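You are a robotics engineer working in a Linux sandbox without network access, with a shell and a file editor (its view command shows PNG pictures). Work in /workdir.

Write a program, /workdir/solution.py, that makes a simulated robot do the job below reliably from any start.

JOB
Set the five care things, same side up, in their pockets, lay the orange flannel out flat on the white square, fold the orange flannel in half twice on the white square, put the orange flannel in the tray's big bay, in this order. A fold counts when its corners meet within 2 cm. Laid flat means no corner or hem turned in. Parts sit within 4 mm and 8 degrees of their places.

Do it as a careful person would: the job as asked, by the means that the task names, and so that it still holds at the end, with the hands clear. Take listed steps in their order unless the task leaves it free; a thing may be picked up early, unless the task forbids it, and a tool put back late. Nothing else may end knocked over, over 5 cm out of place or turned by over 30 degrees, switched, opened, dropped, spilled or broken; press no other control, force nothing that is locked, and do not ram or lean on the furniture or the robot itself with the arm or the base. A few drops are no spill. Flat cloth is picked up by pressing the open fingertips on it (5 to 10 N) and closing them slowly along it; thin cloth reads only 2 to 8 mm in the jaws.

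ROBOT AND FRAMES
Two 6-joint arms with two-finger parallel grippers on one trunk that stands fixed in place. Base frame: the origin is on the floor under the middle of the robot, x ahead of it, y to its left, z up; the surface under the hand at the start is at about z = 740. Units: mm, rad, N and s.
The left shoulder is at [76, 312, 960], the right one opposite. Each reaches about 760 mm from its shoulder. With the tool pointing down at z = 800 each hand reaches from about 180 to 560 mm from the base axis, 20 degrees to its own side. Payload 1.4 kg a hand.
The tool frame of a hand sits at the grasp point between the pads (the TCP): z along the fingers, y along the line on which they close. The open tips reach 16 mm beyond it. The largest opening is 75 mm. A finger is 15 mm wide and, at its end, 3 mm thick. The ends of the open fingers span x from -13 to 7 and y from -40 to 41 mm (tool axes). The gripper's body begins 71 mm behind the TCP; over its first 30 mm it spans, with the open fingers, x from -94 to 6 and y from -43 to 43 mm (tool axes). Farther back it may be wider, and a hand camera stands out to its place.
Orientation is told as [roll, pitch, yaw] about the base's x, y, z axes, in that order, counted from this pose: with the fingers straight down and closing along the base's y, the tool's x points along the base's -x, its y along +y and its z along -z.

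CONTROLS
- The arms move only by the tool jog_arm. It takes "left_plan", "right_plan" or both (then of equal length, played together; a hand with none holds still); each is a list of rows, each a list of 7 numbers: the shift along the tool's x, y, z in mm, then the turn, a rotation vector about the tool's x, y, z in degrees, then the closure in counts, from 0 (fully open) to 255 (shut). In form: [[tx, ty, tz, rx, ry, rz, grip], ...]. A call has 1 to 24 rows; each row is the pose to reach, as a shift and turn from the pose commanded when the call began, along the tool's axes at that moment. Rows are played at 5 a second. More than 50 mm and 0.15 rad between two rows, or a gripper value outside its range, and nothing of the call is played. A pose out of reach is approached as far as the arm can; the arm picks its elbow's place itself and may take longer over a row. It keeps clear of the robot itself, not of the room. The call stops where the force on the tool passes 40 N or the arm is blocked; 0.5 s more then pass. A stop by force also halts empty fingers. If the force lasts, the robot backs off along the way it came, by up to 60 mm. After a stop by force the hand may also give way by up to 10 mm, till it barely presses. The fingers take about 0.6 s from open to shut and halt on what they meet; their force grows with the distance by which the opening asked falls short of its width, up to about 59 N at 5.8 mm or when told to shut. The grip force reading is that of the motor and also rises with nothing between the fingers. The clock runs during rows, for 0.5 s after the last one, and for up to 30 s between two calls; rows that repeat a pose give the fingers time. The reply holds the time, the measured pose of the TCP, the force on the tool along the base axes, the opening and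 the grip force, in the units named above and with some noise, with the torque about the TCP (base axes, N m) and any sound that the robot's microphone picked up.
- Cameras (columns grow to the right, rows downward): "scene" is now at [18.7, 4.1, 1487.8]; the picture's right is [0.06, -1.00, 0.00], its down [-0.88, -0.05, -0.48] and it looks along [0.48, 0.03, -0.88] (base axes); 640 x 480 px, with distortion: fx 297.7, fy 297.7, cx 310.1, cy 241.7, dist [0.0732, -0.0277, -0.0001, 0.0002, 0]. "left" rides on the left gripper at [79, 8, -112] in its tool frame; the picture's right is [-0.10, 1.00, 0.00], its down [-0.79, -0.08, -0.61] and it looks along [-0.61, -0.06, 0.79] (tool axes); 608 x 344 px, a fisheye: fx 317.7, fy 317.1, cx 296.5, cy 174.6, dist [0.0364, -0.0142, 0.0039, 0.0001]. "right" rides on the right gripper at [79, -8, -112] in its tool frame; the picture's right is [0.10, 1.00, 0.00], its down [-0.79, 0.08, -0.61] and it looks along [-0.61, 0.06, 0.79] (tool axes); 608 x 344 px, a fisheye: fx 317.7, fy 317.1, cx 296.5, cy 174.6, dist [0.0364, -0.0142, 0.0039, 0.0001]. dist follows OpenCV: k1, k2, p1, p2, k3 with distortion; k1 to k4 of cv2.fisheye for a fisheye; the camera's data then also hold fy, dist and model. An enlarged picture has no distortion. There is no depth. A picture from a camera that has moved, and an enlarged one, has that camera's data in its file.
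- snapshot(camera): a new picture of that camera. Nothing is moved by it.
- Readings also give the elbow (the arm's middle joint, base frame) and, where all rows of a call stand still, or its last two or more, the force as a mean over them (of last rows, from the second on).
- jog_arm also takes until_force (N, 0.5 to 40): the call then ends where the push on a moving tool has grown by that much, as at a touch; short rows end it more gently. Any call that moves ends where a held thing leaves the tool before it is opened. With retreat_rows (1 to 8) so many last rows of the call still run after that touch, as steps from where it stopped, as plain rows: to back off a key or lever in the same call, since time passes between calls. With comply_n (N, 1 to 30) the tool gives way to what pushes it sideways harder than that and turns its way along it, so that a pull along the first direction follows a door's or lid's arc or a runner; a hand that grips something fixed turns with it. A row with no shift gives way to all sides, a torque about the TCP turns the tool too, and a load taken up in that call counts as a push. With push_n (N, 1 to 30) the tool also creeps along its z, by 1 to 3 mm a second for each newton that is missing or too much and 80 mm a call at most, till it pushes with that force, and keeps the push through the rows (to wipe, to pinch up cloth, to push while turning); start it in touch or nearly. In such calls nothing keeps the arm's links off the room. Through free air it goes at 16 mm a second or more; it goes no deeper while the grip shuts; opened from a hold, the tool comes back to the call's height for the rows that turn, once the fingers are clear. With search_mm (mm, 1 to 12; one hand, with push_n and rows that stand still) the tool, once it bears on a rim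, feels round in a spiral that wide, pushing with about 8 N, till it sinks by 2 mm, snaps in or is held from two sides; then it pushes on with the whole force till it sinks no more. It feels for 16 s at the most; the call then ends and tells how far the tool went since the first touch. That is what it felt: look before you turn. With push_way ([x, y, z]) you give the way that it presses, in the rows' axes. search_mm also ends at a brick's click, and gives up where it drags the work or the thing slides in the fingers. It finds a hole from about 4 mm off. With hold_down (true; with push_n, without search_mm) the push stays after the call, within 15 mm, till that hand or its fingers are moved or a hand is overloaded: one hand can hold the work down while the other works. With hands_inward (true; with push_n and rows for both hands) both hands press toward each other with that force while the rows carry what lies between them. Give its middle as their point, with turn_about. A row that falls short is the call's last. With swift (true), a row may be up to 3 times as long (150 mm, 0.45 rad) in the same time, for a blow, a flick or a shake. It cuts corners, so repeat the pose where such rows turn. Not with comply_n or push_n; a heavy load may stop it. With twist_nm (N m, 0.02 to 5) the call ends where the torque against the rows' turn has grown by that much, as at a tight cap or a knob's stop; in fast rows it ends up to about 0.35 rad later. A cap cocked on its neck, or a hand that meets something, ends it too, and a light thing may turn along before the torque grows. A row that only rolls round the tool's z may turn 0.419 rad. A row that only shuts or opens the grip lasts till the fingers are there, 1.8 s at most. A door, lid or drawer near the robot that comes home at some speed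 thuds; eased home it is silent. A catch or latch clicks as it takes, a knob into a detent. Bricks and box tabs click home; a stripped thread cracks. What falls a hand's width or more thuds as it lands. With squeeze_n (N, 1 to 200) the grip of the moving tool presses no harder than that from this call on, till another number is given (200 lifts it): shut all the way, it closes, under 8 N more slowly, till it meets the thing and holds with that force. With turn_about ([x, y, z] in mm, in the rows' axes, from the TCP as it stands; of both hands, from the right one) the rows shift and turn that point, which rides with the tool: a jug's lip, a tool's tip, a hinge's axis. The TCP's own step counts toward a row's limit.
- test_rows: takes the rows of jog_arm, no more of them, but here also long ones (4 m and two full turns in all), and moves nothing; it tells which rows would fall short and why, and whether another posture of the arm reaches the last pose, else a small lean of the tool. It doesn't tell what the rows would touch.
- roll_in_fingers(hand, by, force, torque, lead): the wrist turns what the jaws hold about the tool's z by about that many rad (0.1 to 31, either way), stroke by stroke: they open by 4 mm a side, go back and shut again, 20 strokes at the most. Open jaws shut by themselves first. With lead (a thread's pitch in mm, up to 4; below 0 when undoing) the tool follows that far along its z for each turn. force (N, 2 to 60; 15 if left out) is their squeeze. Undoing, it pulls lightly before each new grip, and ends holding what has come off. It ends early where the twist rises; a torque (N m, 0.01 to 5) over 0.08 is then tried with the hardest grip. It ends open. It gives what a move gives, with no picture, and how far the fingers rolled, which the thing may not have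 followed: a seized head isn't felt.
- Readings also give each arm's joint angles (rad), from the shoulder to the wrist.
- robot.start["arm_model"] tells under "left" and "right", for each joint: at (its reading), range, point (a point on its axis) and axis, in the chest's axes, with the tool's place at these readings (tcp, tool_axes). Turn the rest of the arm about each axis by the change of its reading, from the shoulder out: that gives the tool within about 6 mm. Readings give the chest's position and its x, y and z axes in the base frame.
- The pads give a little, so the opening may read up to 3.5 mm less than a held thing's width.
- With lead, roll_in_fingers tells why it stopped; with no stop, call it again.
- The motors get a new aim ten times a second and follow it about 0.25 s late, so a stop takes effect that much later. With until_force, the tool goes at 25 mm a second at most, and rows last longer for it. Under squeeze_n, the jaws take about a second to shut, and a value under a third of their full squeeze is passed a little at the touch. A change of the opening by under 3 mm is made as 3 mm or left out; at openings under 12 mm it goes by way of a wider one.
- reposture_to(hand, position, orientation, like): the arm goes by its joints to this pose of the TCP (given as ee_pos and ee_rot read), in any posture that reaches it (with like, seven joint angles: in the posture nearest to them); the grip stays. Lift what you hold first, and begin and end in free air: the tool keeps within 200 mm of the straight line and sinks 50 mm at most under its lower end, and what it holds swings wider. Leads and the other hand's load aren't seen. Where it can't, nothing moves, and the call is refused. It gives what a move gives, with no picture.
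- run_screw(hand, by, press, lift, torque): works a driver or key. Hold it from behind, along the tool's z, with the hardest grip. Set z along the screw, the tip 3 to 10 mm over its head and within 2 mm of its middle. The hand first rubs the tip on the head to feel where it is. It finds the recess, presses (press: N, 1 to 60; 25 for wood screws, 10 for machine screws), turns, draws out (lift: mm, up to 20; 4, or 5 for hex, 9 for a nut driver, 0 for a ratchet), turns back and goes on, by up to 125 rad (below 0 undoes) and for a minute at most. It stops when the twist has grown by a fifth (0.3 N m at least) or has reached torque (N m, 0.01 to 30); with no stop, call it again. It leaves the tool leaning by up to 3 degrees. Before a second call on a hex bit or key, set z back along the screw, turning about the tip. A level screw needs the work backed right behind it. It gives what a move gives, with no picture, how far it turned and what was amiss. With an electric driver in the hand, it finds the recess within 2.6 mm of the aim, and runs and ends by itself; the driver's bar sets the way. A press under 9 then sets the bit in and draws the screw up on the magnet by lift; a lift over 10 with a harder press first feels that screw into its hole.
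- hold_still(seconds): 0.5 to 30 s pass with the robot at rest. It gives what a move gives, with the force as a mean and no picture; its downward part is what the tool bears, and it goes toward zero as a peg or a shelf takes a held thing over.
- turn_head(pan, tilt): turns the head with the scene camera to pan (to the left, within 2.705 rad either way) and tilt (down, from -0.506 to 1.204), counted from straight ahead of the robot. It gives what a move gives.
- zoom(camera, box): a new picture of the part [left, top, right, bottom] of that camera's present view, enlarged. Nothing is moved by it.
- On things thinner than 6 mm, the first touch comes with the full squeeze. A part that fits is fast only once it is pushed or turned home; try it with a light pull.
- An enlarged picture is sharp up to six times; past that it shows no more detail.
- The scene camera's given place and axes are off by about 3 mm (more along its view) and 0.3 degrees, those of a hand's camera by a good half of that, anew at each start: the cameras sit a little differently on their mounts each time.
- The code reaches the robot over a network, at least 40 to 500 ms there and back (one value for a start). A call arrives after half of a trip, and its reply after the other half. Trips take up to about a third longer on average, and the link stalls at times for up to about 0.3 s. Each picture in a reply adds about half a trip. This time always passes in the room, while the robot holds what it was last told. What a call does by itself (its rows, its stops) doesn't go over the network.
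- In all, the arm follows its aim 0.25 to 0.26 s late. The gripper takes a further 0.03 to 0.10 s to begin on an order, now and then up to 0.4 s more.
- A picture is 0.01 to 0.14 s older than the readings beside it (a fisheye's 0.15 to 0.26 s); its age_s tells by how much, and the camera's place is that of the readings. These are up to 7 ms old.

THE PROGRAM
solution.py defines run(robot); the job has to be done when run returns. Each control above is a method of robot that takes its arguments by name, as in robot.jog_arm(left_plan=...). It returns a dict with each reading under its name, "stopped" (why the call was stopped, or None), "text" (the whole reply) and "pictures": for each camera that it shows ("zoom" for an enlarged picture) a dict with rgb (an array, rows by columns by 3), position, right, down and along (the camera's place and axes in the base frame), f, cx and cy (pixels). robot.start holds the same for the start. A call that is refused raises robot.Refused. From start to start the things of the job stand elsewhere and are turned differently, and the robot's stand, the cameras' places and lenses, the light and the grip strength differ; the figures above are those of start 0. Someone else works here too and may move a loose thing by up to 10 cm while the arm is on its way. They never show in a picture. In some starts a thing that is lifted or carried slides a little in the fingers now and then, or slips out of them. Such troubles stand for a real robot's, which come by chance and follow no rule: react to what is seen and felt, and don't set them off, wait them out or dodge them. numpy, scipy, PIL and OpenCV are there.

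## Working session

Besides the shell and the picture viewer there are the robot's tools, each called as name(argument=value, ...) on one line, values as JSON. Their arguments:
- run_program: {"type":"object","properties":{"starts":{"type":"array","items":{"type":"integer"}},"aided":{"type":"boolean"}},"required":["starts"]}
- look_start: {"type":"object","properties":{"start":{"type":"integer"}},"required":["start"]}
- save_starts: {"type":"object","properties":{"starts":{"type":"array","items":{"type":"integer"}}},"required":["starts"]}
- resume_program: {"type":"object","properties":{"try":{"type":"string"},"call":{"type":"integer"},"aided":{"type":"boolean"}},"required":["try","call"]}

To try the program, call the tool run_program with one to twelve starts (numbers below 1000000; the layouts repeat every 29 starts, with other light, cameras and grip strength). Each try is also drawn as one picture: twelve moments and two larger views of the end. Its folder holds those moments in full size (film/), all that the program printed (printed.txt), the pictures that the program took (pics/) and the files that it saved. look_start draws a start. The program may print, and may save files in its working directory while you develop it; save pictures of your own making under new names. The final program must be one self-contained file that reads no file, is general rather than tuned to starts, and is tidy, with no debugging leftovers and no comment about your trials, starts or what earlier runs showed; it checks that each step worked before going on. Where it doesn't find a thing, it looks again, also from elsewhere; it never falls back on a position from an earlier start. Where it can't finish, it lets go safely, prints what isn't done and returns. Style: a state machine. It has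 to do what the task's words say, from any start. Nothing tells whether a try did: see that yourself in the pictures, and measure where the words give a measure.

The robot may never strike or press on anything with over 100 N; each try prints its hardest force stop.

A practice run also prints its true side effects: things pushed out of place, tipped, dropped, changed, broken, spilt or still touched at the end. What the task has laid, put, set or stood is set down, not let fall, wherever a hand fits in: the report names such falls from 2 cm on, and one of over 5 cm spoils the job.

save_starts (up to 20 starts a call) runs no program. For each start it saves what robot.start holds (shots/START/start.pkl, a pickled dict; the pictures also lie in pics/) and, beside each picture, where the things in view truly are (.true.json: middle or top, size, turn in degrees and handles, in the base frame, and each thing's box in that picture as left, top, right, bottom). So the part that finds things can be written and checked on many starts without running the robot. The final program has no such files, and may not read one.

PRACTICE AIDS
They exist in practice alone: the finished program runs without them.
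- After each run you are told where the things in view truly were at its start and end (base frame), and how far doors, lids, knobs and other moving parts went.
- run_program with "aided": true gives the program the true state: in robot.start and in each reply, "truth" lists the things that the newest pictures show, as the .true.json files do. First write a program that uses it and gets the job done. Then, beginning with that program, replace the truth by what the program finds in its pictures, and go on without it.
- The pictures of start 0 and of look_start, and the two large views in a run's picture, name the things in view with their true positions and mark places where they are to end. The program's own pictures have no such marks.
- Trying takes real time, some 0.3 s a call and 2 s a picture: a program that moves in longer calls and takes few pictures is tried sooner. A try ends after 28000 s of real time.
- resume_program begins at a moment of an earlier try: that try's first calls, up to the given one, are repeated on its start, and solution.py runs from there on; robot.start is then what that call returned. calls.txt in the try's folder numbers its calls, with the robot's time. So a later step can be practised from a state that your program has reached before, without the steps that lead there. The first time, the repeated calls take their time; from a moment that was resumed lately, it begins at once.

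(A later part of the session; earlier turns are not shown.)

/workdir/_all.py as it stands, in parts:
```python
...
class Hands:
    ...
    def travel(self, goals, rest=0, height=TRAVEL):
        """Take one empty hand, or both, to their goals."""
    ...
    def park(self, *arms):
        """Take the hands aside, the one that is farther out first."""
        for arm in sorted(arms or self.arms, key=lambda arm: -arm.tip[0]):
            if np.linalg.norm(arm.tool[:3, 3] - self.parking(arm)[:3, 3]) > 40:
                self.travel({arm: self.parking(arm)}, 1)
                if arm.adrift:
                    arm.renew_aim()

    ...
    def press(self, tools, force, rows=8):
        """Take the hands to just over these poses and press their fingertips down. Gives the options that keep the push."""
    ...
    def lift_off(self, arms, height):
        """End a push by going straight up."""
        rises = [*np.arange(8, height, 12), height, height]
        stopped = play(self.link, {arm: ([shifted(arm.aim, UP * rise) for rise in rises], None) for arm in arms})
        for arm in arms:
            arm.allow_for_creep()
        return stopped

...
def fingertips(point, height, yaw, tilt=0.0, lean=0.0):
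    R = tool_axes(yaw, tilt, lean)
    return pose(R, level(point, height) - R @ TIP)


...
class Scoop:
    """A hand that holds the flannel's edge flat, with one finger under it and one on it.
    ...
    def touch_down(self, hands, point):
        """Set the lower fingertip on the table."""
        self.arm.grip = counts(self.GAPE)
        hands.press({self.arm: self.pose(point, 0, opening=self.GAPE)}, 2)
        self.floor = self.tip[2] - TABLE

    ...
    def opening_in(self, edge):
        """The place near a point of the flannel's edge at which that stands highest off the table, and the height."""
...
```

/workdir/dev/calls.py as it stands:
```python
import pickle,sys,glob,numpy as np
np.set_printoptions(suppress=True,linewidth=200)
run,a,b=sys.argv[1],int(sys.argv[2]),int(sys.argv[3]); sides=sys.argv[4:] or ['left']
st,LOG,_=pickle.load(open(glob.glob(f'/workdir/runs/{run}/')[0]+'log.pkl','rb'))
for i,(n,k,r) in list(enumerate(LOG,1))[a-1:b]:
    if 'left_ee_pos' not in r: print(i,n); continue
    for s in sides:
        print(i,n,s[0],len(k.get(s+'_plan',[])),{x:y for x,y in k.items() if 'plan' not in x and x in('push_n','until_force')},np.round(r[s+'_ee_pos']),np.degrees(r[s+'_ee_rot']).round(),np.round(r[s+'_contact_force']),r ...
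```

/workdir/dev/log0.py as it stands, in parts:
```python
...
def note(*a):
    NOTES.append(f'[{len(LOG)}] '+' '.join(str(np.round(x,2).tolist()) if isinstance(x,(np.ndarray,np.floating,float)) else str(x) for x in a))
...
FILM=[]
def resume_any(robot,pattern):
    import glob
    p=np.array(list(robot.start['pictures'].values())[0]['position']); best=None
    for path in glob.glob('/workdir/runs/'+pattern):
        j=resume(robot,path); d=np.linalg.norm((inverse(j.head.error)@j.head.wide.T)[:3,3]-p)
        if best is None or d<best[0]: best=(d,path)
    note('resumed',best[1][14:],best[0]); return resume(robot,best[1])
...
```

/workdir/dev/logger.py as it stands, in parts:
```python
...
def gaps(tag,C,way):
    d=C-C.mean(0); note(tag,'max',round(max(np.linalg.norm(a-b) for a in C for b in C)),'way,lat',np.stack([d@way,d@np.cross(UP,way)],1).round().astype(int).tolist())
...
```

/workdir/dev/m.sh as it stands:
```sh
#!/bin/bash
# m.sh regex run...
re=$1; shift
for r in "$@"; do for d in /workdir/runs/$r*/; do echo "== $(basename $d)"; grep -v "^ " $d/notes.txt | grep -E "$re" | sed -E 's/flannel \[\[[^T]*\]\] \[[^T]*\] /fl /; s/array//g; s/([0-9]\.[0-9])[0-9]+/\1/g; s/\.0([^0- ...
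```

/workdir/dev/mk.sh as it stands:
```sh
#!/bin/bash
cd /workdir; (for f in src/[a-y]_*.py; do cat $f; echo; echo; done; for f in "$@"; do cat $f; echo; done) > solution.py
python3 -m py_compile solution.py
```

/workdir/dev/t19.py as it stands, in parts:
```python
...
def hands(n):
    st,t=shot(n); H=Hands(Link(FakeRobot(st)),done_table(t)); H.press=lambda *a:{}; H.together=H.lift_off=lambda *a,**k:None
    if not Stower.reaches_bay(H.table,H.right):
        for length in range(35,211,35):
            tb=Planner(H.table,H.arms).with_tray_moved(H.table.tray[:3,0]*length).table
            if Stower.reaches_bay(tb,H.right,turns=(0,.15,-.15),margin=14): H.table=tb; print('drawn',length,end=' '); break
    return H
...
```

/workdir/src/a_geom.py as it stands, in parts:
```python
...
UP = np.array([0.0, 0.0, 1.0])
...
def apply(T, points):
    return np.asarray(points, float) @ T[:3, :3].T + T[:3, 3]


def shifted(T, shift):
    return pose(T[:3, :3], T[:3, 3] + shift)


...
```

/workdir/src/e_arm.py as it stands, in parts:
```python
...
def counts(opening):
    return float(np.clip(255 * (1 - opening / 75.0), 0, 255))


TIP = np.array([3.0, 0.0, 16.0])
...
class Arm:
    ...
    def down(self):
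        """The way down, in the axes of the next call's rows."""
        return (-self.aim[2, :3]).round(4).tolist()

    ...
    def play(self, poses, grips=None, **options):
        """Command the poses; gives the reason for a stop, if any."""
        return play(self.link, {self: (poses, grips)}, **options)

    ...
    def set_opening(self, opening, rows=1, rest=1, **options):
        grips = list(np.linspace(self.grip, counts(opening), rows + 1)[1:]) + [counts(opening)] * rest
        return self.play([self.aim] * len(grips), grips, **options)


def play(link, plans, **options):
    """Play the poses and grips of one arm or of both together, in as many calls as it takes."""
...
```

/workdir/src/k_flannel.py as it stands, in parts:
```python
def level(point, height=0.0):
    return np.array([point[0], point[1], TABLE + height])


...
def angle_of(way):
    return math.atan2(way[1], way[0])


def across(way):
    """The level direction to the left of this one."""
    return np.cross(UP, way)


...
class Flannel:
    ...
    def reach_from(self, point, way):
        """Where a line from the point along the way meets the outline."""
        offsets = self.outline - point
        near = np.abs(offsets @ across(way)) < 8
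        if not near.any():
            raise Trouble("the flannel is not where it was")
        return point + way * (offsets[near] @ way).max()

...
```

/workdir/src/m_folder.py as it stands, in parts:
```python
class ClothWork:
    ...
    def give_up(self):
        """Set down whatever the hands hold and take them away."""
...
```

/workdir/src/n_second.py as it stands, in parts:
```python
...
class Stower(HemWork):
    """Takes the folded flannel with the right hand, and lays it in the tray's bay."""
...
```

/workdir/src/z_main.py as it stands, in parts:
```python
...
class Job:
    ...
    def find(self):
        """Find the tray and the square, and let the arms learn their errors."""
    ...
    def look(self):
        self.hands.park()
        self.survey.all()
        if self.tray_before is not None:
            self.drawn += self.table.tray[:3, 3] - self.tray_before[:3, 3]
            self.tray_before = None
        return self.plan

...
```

View /workdir/runs/141_start3/film.png

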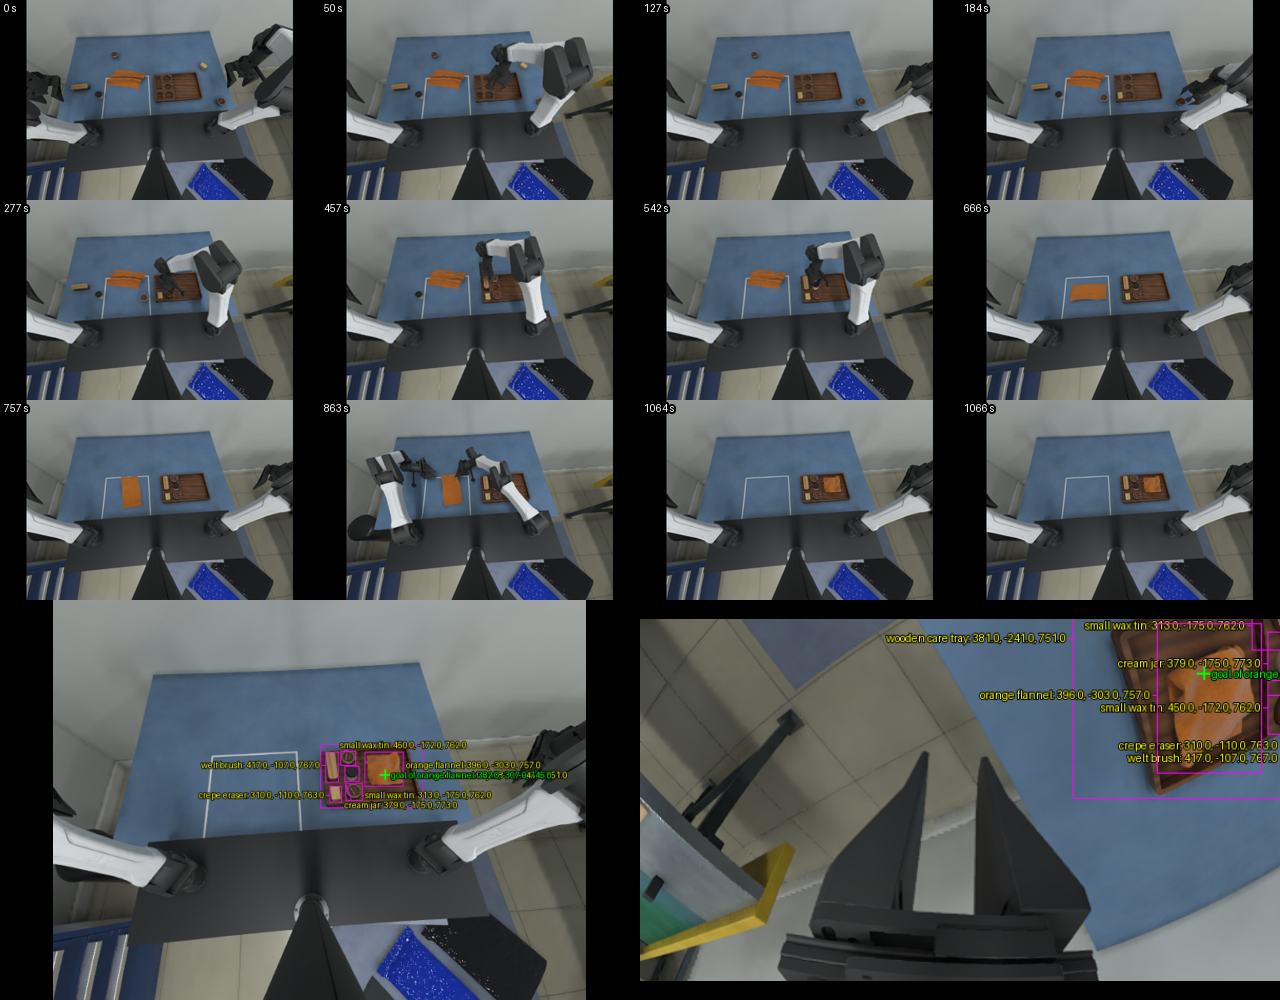

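```bash
cd /workdir && cat dev/t20.py dev/show2.py; for r in 141_start3 141_start22; do echo == $r; sed -n '/STATE fold_again/,/STATE spin/p' runs/$r/notes.txt | grep -E 'pressed|level|sight|opening|TROUB' | sed -E 's/array//g; s/([0-9]\.[0-9][0-9])[0-9]+/\1/g; s/\.0([^0-9])/\1/g; s/, +/,/g; s/ None//' | cut -c1-150 | head -40; done; ls runs/141_start3/pics | tail -42 | grep png | tr '\n' ' '
```

```text
exec(open('dev/data.py').read())
src=open('dev/log0.py').read(); exec(src[src.index('JOB=[]'):src.index('def snap')])
import sys
ims=[]
for run,ck in (('131_start6','126_start6/ck_f2.pkl'),('130_start6','126_start6/ck_f2.pkl')):
    st,P=runlog(run); j=resume(FakeRobot(st),'runs/'+ck); L,R=j.hands.arms
    k=[i for i,p in enumerate(P) if p['cam']=='right'][1]
    v=View(P[k]['pic']); z=View(P[k+1]['pic']); j.link.last=P[k]['last']
    v.joints,v.read,v.mount=R.joints,v.T@inverse(R.mount),R.mount; R.place(v); z.T=v.T@inverse(v.read@v.mount)@z.T
    way=unit(level(R.tool[:3,2])-level([0,0])); print(L.tip,R.tip,way,R.opening,L.opening)
    for d in (-46,-36,-26):
        p=level(L.tip,5.4)+way*(d+(10 if run[:3]=='130' else 0)*0.4)
        G=p+np.arange(-45,45,.2)[None,:,None]*across(way)+np.arange(36,-12,-.2)[:,None,None]*UP
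        im=np.ascontiguousarray(from_above(z,z.rgb,G)); im[180,::10]=255; im[176:184,::50]=255; im[::4,225]=255; im[130,::25]=255
        ims.append(im)
cv2.imwrite('v/o.png',np.vstack([np.hstack(ims[:3]),np.hstack(ims[3:])])[...,::-1])
import sys,glob,cv2,numpy as np
# show2.py ncols width  run:pats:slice ...
n=int(sys.argv[1]); W=int(sys.argv[2]); fs=[]
for a in sys.argv[3:]:
    run,pat,sl=a.split('/')
    for d in sorted(glob.glob(f'/workdir/runs/{run}*/')):
        fs+=sorted([f for p in pat.split(',') for f in glob.glob(d+f'pics/*{p}.png')],key=lambda f:int(f.split('/')[-1].split('_')[0]))[eval('np.s_['+sl+']')]
H=max(int(cv2.imread(f).shape[0]*W/cv2.imread(f).shape[1]) for f in fs); ims=[]
for f in fs:
    im=cv2.imread(f); k=min(W/im.shape[1],H/im.shape[0]); im=cv2.resize(im,None,fx=k,fy=k,interpolation=cv2.INTER_AREA)[:H,:W]
    im=np.clip(255*(im/255.)**0.8,0,255).astype(np.uint8)
    o=np.zeros((H,W,3),np.uint8); o[:im.shape[0],:im.shape[1]]=im
    cv2.putText(o,f.split('/')[-3].split('start')[1]+':'+f.split('/')[-1][:-4],(4,14),0,.45,(0,255,255),1); ims.append(o)
while len(ims)%n: ims.append(ims[0]*0)
cv2.imwrite('/workdir/v/o.png',np.vstack([np.hstack(ims[i:i+n]) for i in range(0,len(ims),n)]))
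== 141_start3
[334] pressed (([-0.82,0.20,1.78]),([-0.43,-0.14,4.48])) (([-0.94,0.40 ,2.43]),([-1.47,-0.82,4.5 ]))
[347] sight left [-3.43,1.08,1.12] [1.32,0.35,0.84] 0.96 223
[349] pressed (([ 0.93,-0.72,3.68]),([-1.03,0.77,3.36]))
[351] level 0.03 -0.22 [-0.66,3.7,15.27] [1.06,-0.1,2.06]
[352] level -0.01 0.26 [-4.34,3.57,13.4] [1.54,-0.26,1.93]
[355] pressed (([-0.86,0.95,3.24]),([-2.54,-1.57,2.88]))
[357] opening -1 3.23 [-14,-14,1,1,1,1.5,1.5,2,2.5,3.5,4.5,5.5,3.5,1.5,0.5,0,-0.5,-0.5,-1] 13.41
[359] opening -1 3.86 [-14,-14,2,2,2,2,2,2.5,3,4,5.5,5.5,3,1.5,0.5,0,0,-0.5,-0.5] 12.6
[361] TROUBLE the flannel's hems did not rise
[371] sight left [-2.6,1.38,2] [1.34,0.03,0.87] 0.91 226
[373] pressed (([ 1.31,-1.32,3.00]),([-1.1 ,0.16,2.42]))
[375] level 0.03 -0.18 [-0.58,2.82,14.95] [1.42,-1.6,1.28]
[376] level -0.01 0.11 [-3.34,2.65,11.48] [1.56,-1.53,1.24]
[379] pressed (([-1.23,-0.12,3.29]),([-2.32,-1.71,2.76]))
[381] opening -1 4.27 [-14,-14,0.5,0.5,1,1,1.5,2,2.5,4.5,7.5,11,9.5,3,1,0,-0.5,-0.5,-1] 18.73
[383] opening -1 3.41 [-14,-14,0.5,0.5,1,1.5,1.5,1.5,2.5,3.5,5.5,10,3.5,1,0.5,0,0,-0.5,-1] 17.66
[385] TROUBLE the flannel's hems did not rise
[395] sight left [-1.57,-0.02,2.17] [1.22,0.01,0.53] 0.87 218
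[397] pressed (([ 1.35,-1.42,2.54]),([-0.76,0.54,2.25]))
[399] level 0.03 -0.35 [0.29,3.02,13.61] [1.39,-0.72,1.76]
[400] level -0.02 0.3 [-4.48,2.25,12.67] [1.93,-0.57,1.4]
[403] pressed (([-0.95,-0.22,2.99]),([-2.34,-1.56,2.62]))
[405] opening -1 6.23 [-14,1,1.5,2,2,2.5,3,3.5,4.5,6.5,9.5,10.5,3,1,0.5,0.5,0,0,-0.5] 13.57
[417] pressed (([ 1.16,-0.30,1.47]),([-2.95,-0.39,2.71]))
== 141_start22
[360] pressed (([-0.60,-0.07,-0.49]),([-0.52,0.01,4.1 ])) (([-0.79,-0.28,1.15]),([-1.82,-1.4 ,4.43]))
[373] sight left [1.32,1.74,0.41] [-0.29,-0.11,-0.06] 0.82 442
[375] pressed (([ 0.61 ,-1.42,1.84]),([-2.1 ,0.77,2.88]))
[377] level 0.02 -0.29 [-0.88,4.55,16.72] [1.87,-1.66,-0.22]
[378] level -0.02 0.1 [-4.33,3.52,15.87] [2.41,-1.69,-0.23]
[381] pressed (([-1.41 ,0.28,1.49]),([-2.76,-1.36,2.53]))
[383] opening -1 2.73 [-14,2,2,2,2,2.5,2.5,2.5,2.5,3,2.5,1.5,1,0.5,0.5,0.5,0,0,-0.5] 13.72
[385] opening -5 3.45 [-14,2.5,2.5,2.5,2.5,2.5,3,3,3.5,3.5,1.5,1,1,0.5,0.5,0,0,-0.5,-0.5] 13.07
[387] TROUBLE the flannel's hems did not rise
[397] sight left [0.36,-0.11,-0.34] [-0.36,0.07,-0.03] 0.85 448
[399] pressed (([ 0.58,-2.12,1.84]),([-1.03,0.46,2.72]))
[401] level 0.02 -0.14 [-1.5,3.23,16.98] [0.63,-2.73,-0.03]
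[402] level -0.01 -0.02 [-2.94,2.88,14.36] [0.91,-2.25,-0.03]
[405] pressed (([-0.34,-0.14 ,1.44]),([-2.94,-1.35,2.77]))
[407] opening -7 8.18 [-14,-14,1.5,2,3,4,6.5,9.5,8,4.5,3,2,1,0.5,0.5,0,-0.5,-0.5,-1] 16.33
[419] pressed (([ 2.64,-0.92,-0.87]),([-2.94,-0.3 ,3.1 ]))
438_zoom.png 441_left.png 451_right.png 461_scene.png 462_zoom.png 473_right.png 485_scene.png 486_zoom.png 487_zoom.png 496_scene.png 497_zoom.png 498_zoom.png 516_scene.png 517_zoom.png 518_zoom.png 531_right.png 541_scene.png 542_zoom.png 543_zoom.png 544_scene.png 545_zoom.png 
```

```bash
cd /workdir && python3 - <<'E'
import glob,cv2,numpy as np
ims=[]
for r,idx in (('141_start3',None),('141_start22',None)):
    fs=sorted(glob.glob(f'runs/{r}/pics/*right.png'),key=lambda f:int(f.split('/')[-1].split('_')[0]))
    print([f.split('/')[-1] for f in fs[-9:]])
    sel=fs[-7:-2] if r.endswith('3') else fs[-4:-1]
    for f in sel:
        im=cv2.imread(f)[60:300,170:450]; im=cv2.resize(im,None,fx=1.4,fy=1.4,interpolation=cv2.INTER_CUBIC)
        im=np.clip(255*(im/255.)**0.8,0,255).astype(np.uint8); cv2.putText(im,r[-3:]+f.split('/')[-1],(4,14),0,.45,(0,255,255),1); ims.append(im)
cv2.imwrite('v/o.png',np.vstack([np.hstack(ims[:4]),np.hstack(ims[4:8])]))
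E
```

```text
['345_right.png', '358_right.png', '401_right.png', '403_right.png', '426_right.png', '428_right.png', '451_right.png', '473_right.png', '531_right.png']
['310_right.png', '314_right.png', '319_right.png', '372_right.png', '382_right.png', '424_right.png', '426_right.png', '449_right.png', '468_right.png']
```

View /workdir/v/o.png

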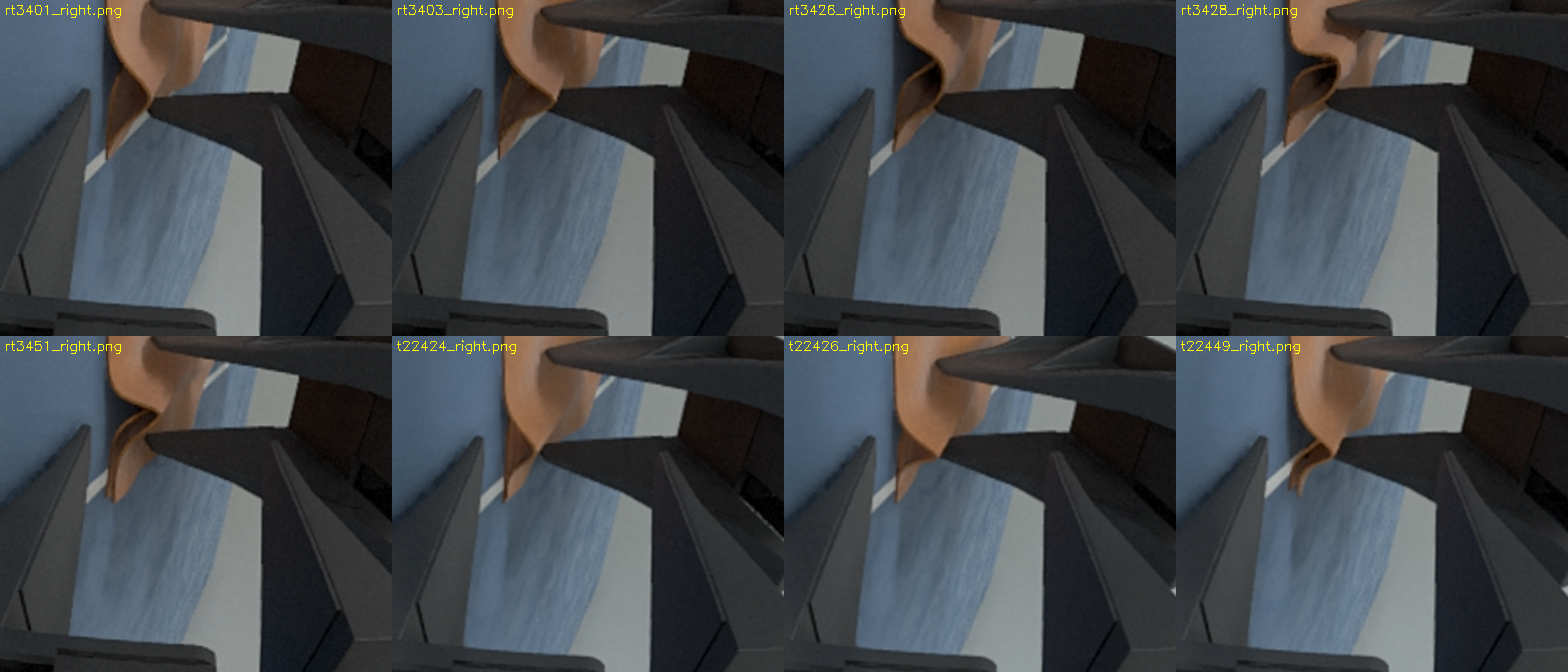

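```bash
cd /workdir && cat >> dev/log0.py <<'E'
def job_at(robot,pattern):
    j=resume_any(robot,pattern); j.retry=j.examine; return j
E
cat > dev/c2.py <<'E'
def gather(f,fl,force,back,gaps,lean=0.65,rows=4,inset=55):
    L=f.left; way=across(fl.along); hem=fl.reach_from(fl.corners[0]+fl.along*inset,-way)
    scoop=Scoop.find(f.table,f.right,hem,way,-1); L.grip=counts(gaps[0])
    tool=fingertips(hem+way*back,0,angle_of(-way),lean)
    f.hands.travel({L:shifted(tool,UP*30)},4); f.hands.press({L:tool},3)
    g=force/14*math.sin(lean)/.605
    L.play([shifted(L.aim,way*give*g) for give in (2.4,4.4,6,7.2,8,8,8,8,8,8)],push_n=force,push_way=L.down())
    note('VAR',force,back,gaps,lean,rows,L.force,L.torque,L.tip-apply(tool,TIP))
    hem=level(L.tip)-way*back
    scoop.touch_down(f.hands,hem-scoop.way*22)
    for gap in gaps[1:]:
        st=L.set_opening(gap,rows,2); scoop.opening_in(hem); note('force',L.force,L.opening,st)
    L.set_opening(gaps[0],3,1); f.hands.lift_off([L],45)
    f.hands.travel({L:shifted(L.tool,[-10,130,60]),f.right:shifted(f.right.tool,[0,-70,60])},1)
@guarded
def run(robot):
    j=job_at(robot,'141_start3/ck_spin.pkl'); f=Stower(j.hands,j.head); FILM.append(1)
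    for v in [(24,30,(56,43,36)),(24,18,(56,43,36)),(24,30,(72,52,40)),(14,18,(56,43,36)),(24,18,(72,52,40),0.45),(7,18,(56,43,36),0.45,1)]:
        try: gather(f,f.look(),*v)
        except Trouble as t: note('TROUBLE',t); f.give_up(); j.hands.park()
    f.look()
E
dev/mk.sh dev/log0.py src/z_main.py dev/c2.py
```

```text
(no output)
```

resume_program(try="141_start3", call=438, aided=true)

```text
start 3: the program ran to its end; ended at 1135 s after 102 calls; force stops 2, the hardest at 46 N; side effects: none; picture: runs/142_start3/film.png
truly, at the start (base frame, mm): wooden care tray middle [393.0, -189.0, 751.0], turned 90.0 degrees; small wax tin middle [714.0, 284.0, 753.0], turned 76.0 degrees; crepe eraser middle [557.0, -420.0, 754.0], turned 129.0 degrees; small wax tin middle [250.0, -471.0, 753.0], turned -49.0 degrees; cream jar middle [355.0, 362.0, 764.0], turned -156.0 degrees; welt brush middle [430.0, 504.0, 758.0], turned 4.0 degrees; orange flannel middle [491.0, 185.0, 749.0], its own corners [[398.0, 99.0, 741.0], [533.0, 30.0, 743.0], [588.0, 272.0, 741.0], [446.0, 336.0, 741.0]], 57% lying open; white square top [347.0, 180.0, 740.0], turned -90.0 degrees; tray's big bay top [393.0, -255.0, 745.0], turned 90.0 degrees
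truly, at the end (base frame, mm): wooden care tray middle [381.0, -241.0, 751.0], turned 91.0 degrees; small wax tin middle [450.0, -172.0, 762.0], turned -15.0 degrees; crepe eraser middle [310.0, -110.0, 763.0], turned 91.0 degrees; small wax tin middle [313.0, -175.0, 762.0], turned 22.0 degrees; cream jar middle [379.0, -175.0, 773.0], turned 106.0 degrees; welt brush middle [417.0, -107.0, 767.0], turned -89.0 degrees; orange flannel middle [331.0, 167.0, 745.0], its own corners [[276.0, 107.0, 741.0], [276.0, 106.0, 743.0], [273.0, 109.0, 745.0], [275.0, 109.0, 747.0]], 26% lying open; white square top [347.0, 180.0, 740.0], turned -90.0 degrees; tray's big bay top [382.0, -307.0, 745.0], turned 91.0 degrees
```

```bash
cd /workdir; dev/m.sh 'flannel|VAR|opening|force|TROUB|Trace|Error' 142; python3 dev/show2.py 4 380 142/zoom/-18: ; ls runs/142_start3/pics | grep png | sort -n | tail -45 | tr '\n' ' '
```

```text
== 142_start3
[2] fl 126 TRUE2 max 8 rel [1,-3] [-2,1] [-4,2] at [278,65,741]
[7] VAR 24 30 (56,43,36) 0.6 4 [-3.9,5.5,23.9] [0,-0,0] [2.2,-3.1,2.7]
[12] opening -11 2.6 [-1,0,0,0.5,1,2.5,3,2.5,2.5,2.5,2.5,2.5,3,2.5,2.5,3,3,3,3] 18.6
[14] force [-2.4,3.8,18.2] 42.2
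[16] opening -10 2.5 [-1,-1,-0.5,0,1,2,2.5,2.5,2.5,2.5,2.5,2.5,2.5,2.5,2.5,2.5,2.5,3,3] 19.1
[18] force [-1.9,2.9,16.7] 41.8 stopped in row 1 (left hand): the held thing left the tool; the commanded pose is now the measured one
[23] fl 126 TRUE2 max 6 rel [1,-3] [-4,0] [1,-2] at [281,59,741]
[27] VAR 24 18 (56,43,36) 0.6 4 [-5.3,4.6,24] [0,-0.4,0.1] [0.6,-0.7,2.8]
[31] TROUBLE the flannel is not where it was
[38] fl 124 TRUE2 max 6 rel [1,-3] [-3,0] [1,-1] at [284,59,741]
[43] VAR 24 30 (72,52,40) 0.6 4 [-3.9,5.6,24.5] [-0,-0.1,0] [1.3,-2.9,2]
[48] opening -1 4 [0,-0.5,-0.5,0,0.5,0.5,0.5,1.5,2.5,4.5,6.5,9.5,8.5,5,2,0.5,0.5,0.5,0.5] 21.1
[50] force [-3.2,4.9,22.1] 60.9 stopped in row 2 (left hand): the held thing left the tool; the commanded pose is now the measured one
[52] opening -1 4.3 [0.5,0.5,0.5,1,1,1,1.5,2.5,3.5,4.5,6,8.5,2,1,0.5,0,0,-0.5,-0.5] 19.8
[54] force [-0.4,0.4,4] 39.6
[59] fl 126 TRUE2 max 7 rel [0,-3] [-5,1] [-2,-1] at [290,50,741]
[63] VAR 14 18 (56,43,36) 0.6 4 [-3.2,2.5,14.6] [0,-0.2,0] [-0,1.7,3.8]
[67] TROUBLE the flannel is not where it was
[74] fl 121 TRUE2 max 6 rel [0,-2] [-4,1] [-1,0] at [291,74,741]
[79] VAR 24 18 (72,52,40) 0.4 4 [-4.1,2.8,23.1] [0.1,-0.4,0] [-0.5,3,2.8]
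[80] TROUBLE stopped in row 24 (right hand): the force on the tool passed its limit at 46 N (the readings are from after the stop) (hand on the other arm); the commanded 
[87] fl 122 TRUE2 max 6 rel [0,-2] [-4,1] [-1,1] at [286,83,741]
[93] VAR 7 18 (56,43,36) 0.4 1 [-0,1,8.4] [0,0,0] [0.4,1.3,4.1]
[95] TROUBLE stopped in row 3 (right hand): the force on the tool passed its limit at 44 N (the readings are from after the stop) (hand on the other arm); the commanded p
[102] fl 122 TRUE2 max 6 rel [0,-1] [-3,2] [-1,2] at [276,107,741]
493_zoom.png 494_scene.png 495_zoom.png 505_right.png 506_right.png 507_zoom.png 509_right.png 510_right.png 511_zoom.png 515_scene.png 516_zoom.png 524_right.png 530_scene.png 531_zoom.png 541_right.png 542_right.png 543_zoom.png 545_right.png 546_right.png 547_zoom.png 551_scene.png 552_zoom.png 560_right.png 566_scene.png 567_zoom.png 579_scene.png 580_zoom.png 594_scene.png 595_zoom.png 
```

View /workdir/v/o.png

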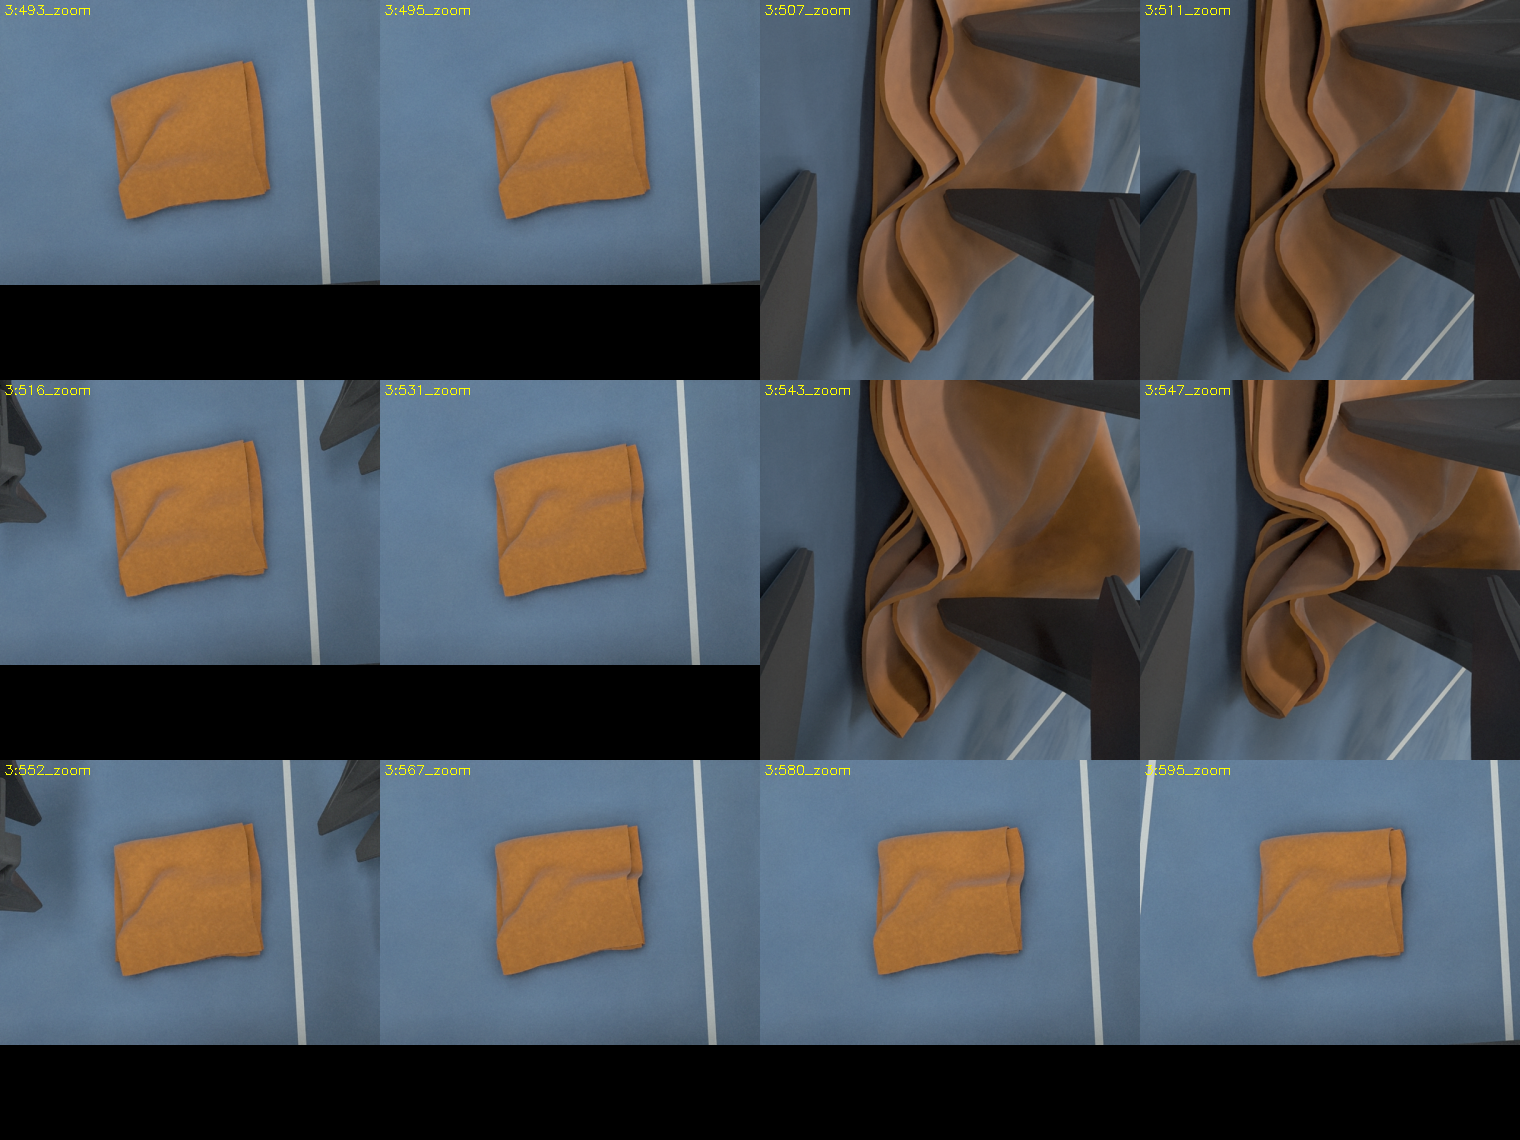

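```bash
cd /workdir && python3 - <<'E'
import glob,cv2,numpy as np
def L(f,box=None):
    im=cv2.imread(f)
    if box: im=im[box[1]:box[3],box[0]:box[2]]
    im=cv2.resize(im,(480,360),interpolation=cv2.INTER_CUBIC); im=np.clip(255*(im/255.)**0.75,0,255).astype(np.uint8)
    cv2.putText(im,f[5:9]+f.split('/')[-1],(4,14),0,.45,(0,255,255),1); return im
d='runs/141_start3/pics/'
z=sorted(glob.glob('runs/129_start6/pics/*zoom.png'),key=lambda f:int(f.split('/')[-1].split('_')[0]))
ims=[L(d+'497_zoom.png'),L(d+'517_zoom.png'),L(d+'531_right.png',(170,50,490,290)),L(d+'542_zoom.png')]+[L(f) for f in z[-5:]]
cv2.imwrite('v/o.png',np.vstack([np.hstack(ims[:3]),np.hstack(ims[3:6]),np.hstack(ims[6:9])]))
E
dev/m.sh 'flannel|slid|shut|beneath|snap' 129; python3 dev/calls.py 141_start3 478 492 right | cut -c1-220
```

```text
== 129_start6
[2] fl 126 TRUE2 max 12 rel [3,-8] [2,-11] [1,-9] at [259,135,741]
[12] fl 120 TRUE2 max 15 rel [-8,-2] [-9,-1] [-11,-4] at [290,305,741]
[19] slid 6 -0.7 -3 [-0.7,-8.3,3.9]
[26] shut right 8.2 15.3
[28] shut right 3.4 56.7
[32] beneath 0 3.1
[36] snap TRUE2 max 26 rel [-3,-2] [-6,6] [-19,1] at [289,275,819]
[41] snap TRUE2 max 28 rel [-1,11] [16,14] [15,23] at [388,-180,746]
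[46] fl 109 TRUE2 max 29 rel [-2,12] [15,15] [9,27] at [388,-180,746]
478 jog_arm r 9 {} [352. 182. 765.] [65.  1. 12.] [2. 2. 0.] 7.5 
479 jog_arm r 3 {} [352. 184. 768.] [66.  1. 13.] [-0. -1.  3.] 3.2 
480 jog_arm r 0 {} [352. 184. 768.] [66.  1. 13.] [ 0. -1.  2.] 3.2 
481 reposture_to r 0 {} [352. 184. 768.] [66.  1. 13.] [ 0. -1.  3.] 3.2 
482 jog_arm r 7 {} [349. 194. 799.] [58.  2. 12.] [ 0. -1. -1.] 3.1 
483 snapshot
484 jog_arm r 16 {} [341. 246. 960.] [52.  0. 11.] [-3. -4. -1.] 3.1 
485 jog_arm r 24 {} [ 434. -265.  954.] [ 36.   3. -81.] [-1. -0. -1.] 3.1 
486 jog_arm r 7 {} [ 442. -307.  954.] [ 35.   2. -89.] [-3.  1. -1.] 3.1 
487 jog_arm r 24 {} [ 350. -311.  783.] [ 43.   3. -89.] [1. 1. 3.] 3.1 
488 jog_arm r 6 {} [ 344. -311.  779.] [ 44.   3. -89.] [2. 1. 5.] 3.3 
489 jog_arm r 10 {} [ 311. -317.  823.] [ 43.   2. -90.] [1. 0. 0.] 22.3 
490 jog_arm r 16 {} [ 231. -567.  951.] [  2.  -2. -37.] [-2.  2. -1.] 22.3 
491 reposture_to r 0 {} [ 232. -567.  954.] [  2.  -2. -37.] [-1.  1. -1.] 22.3 
492 snapshot
```

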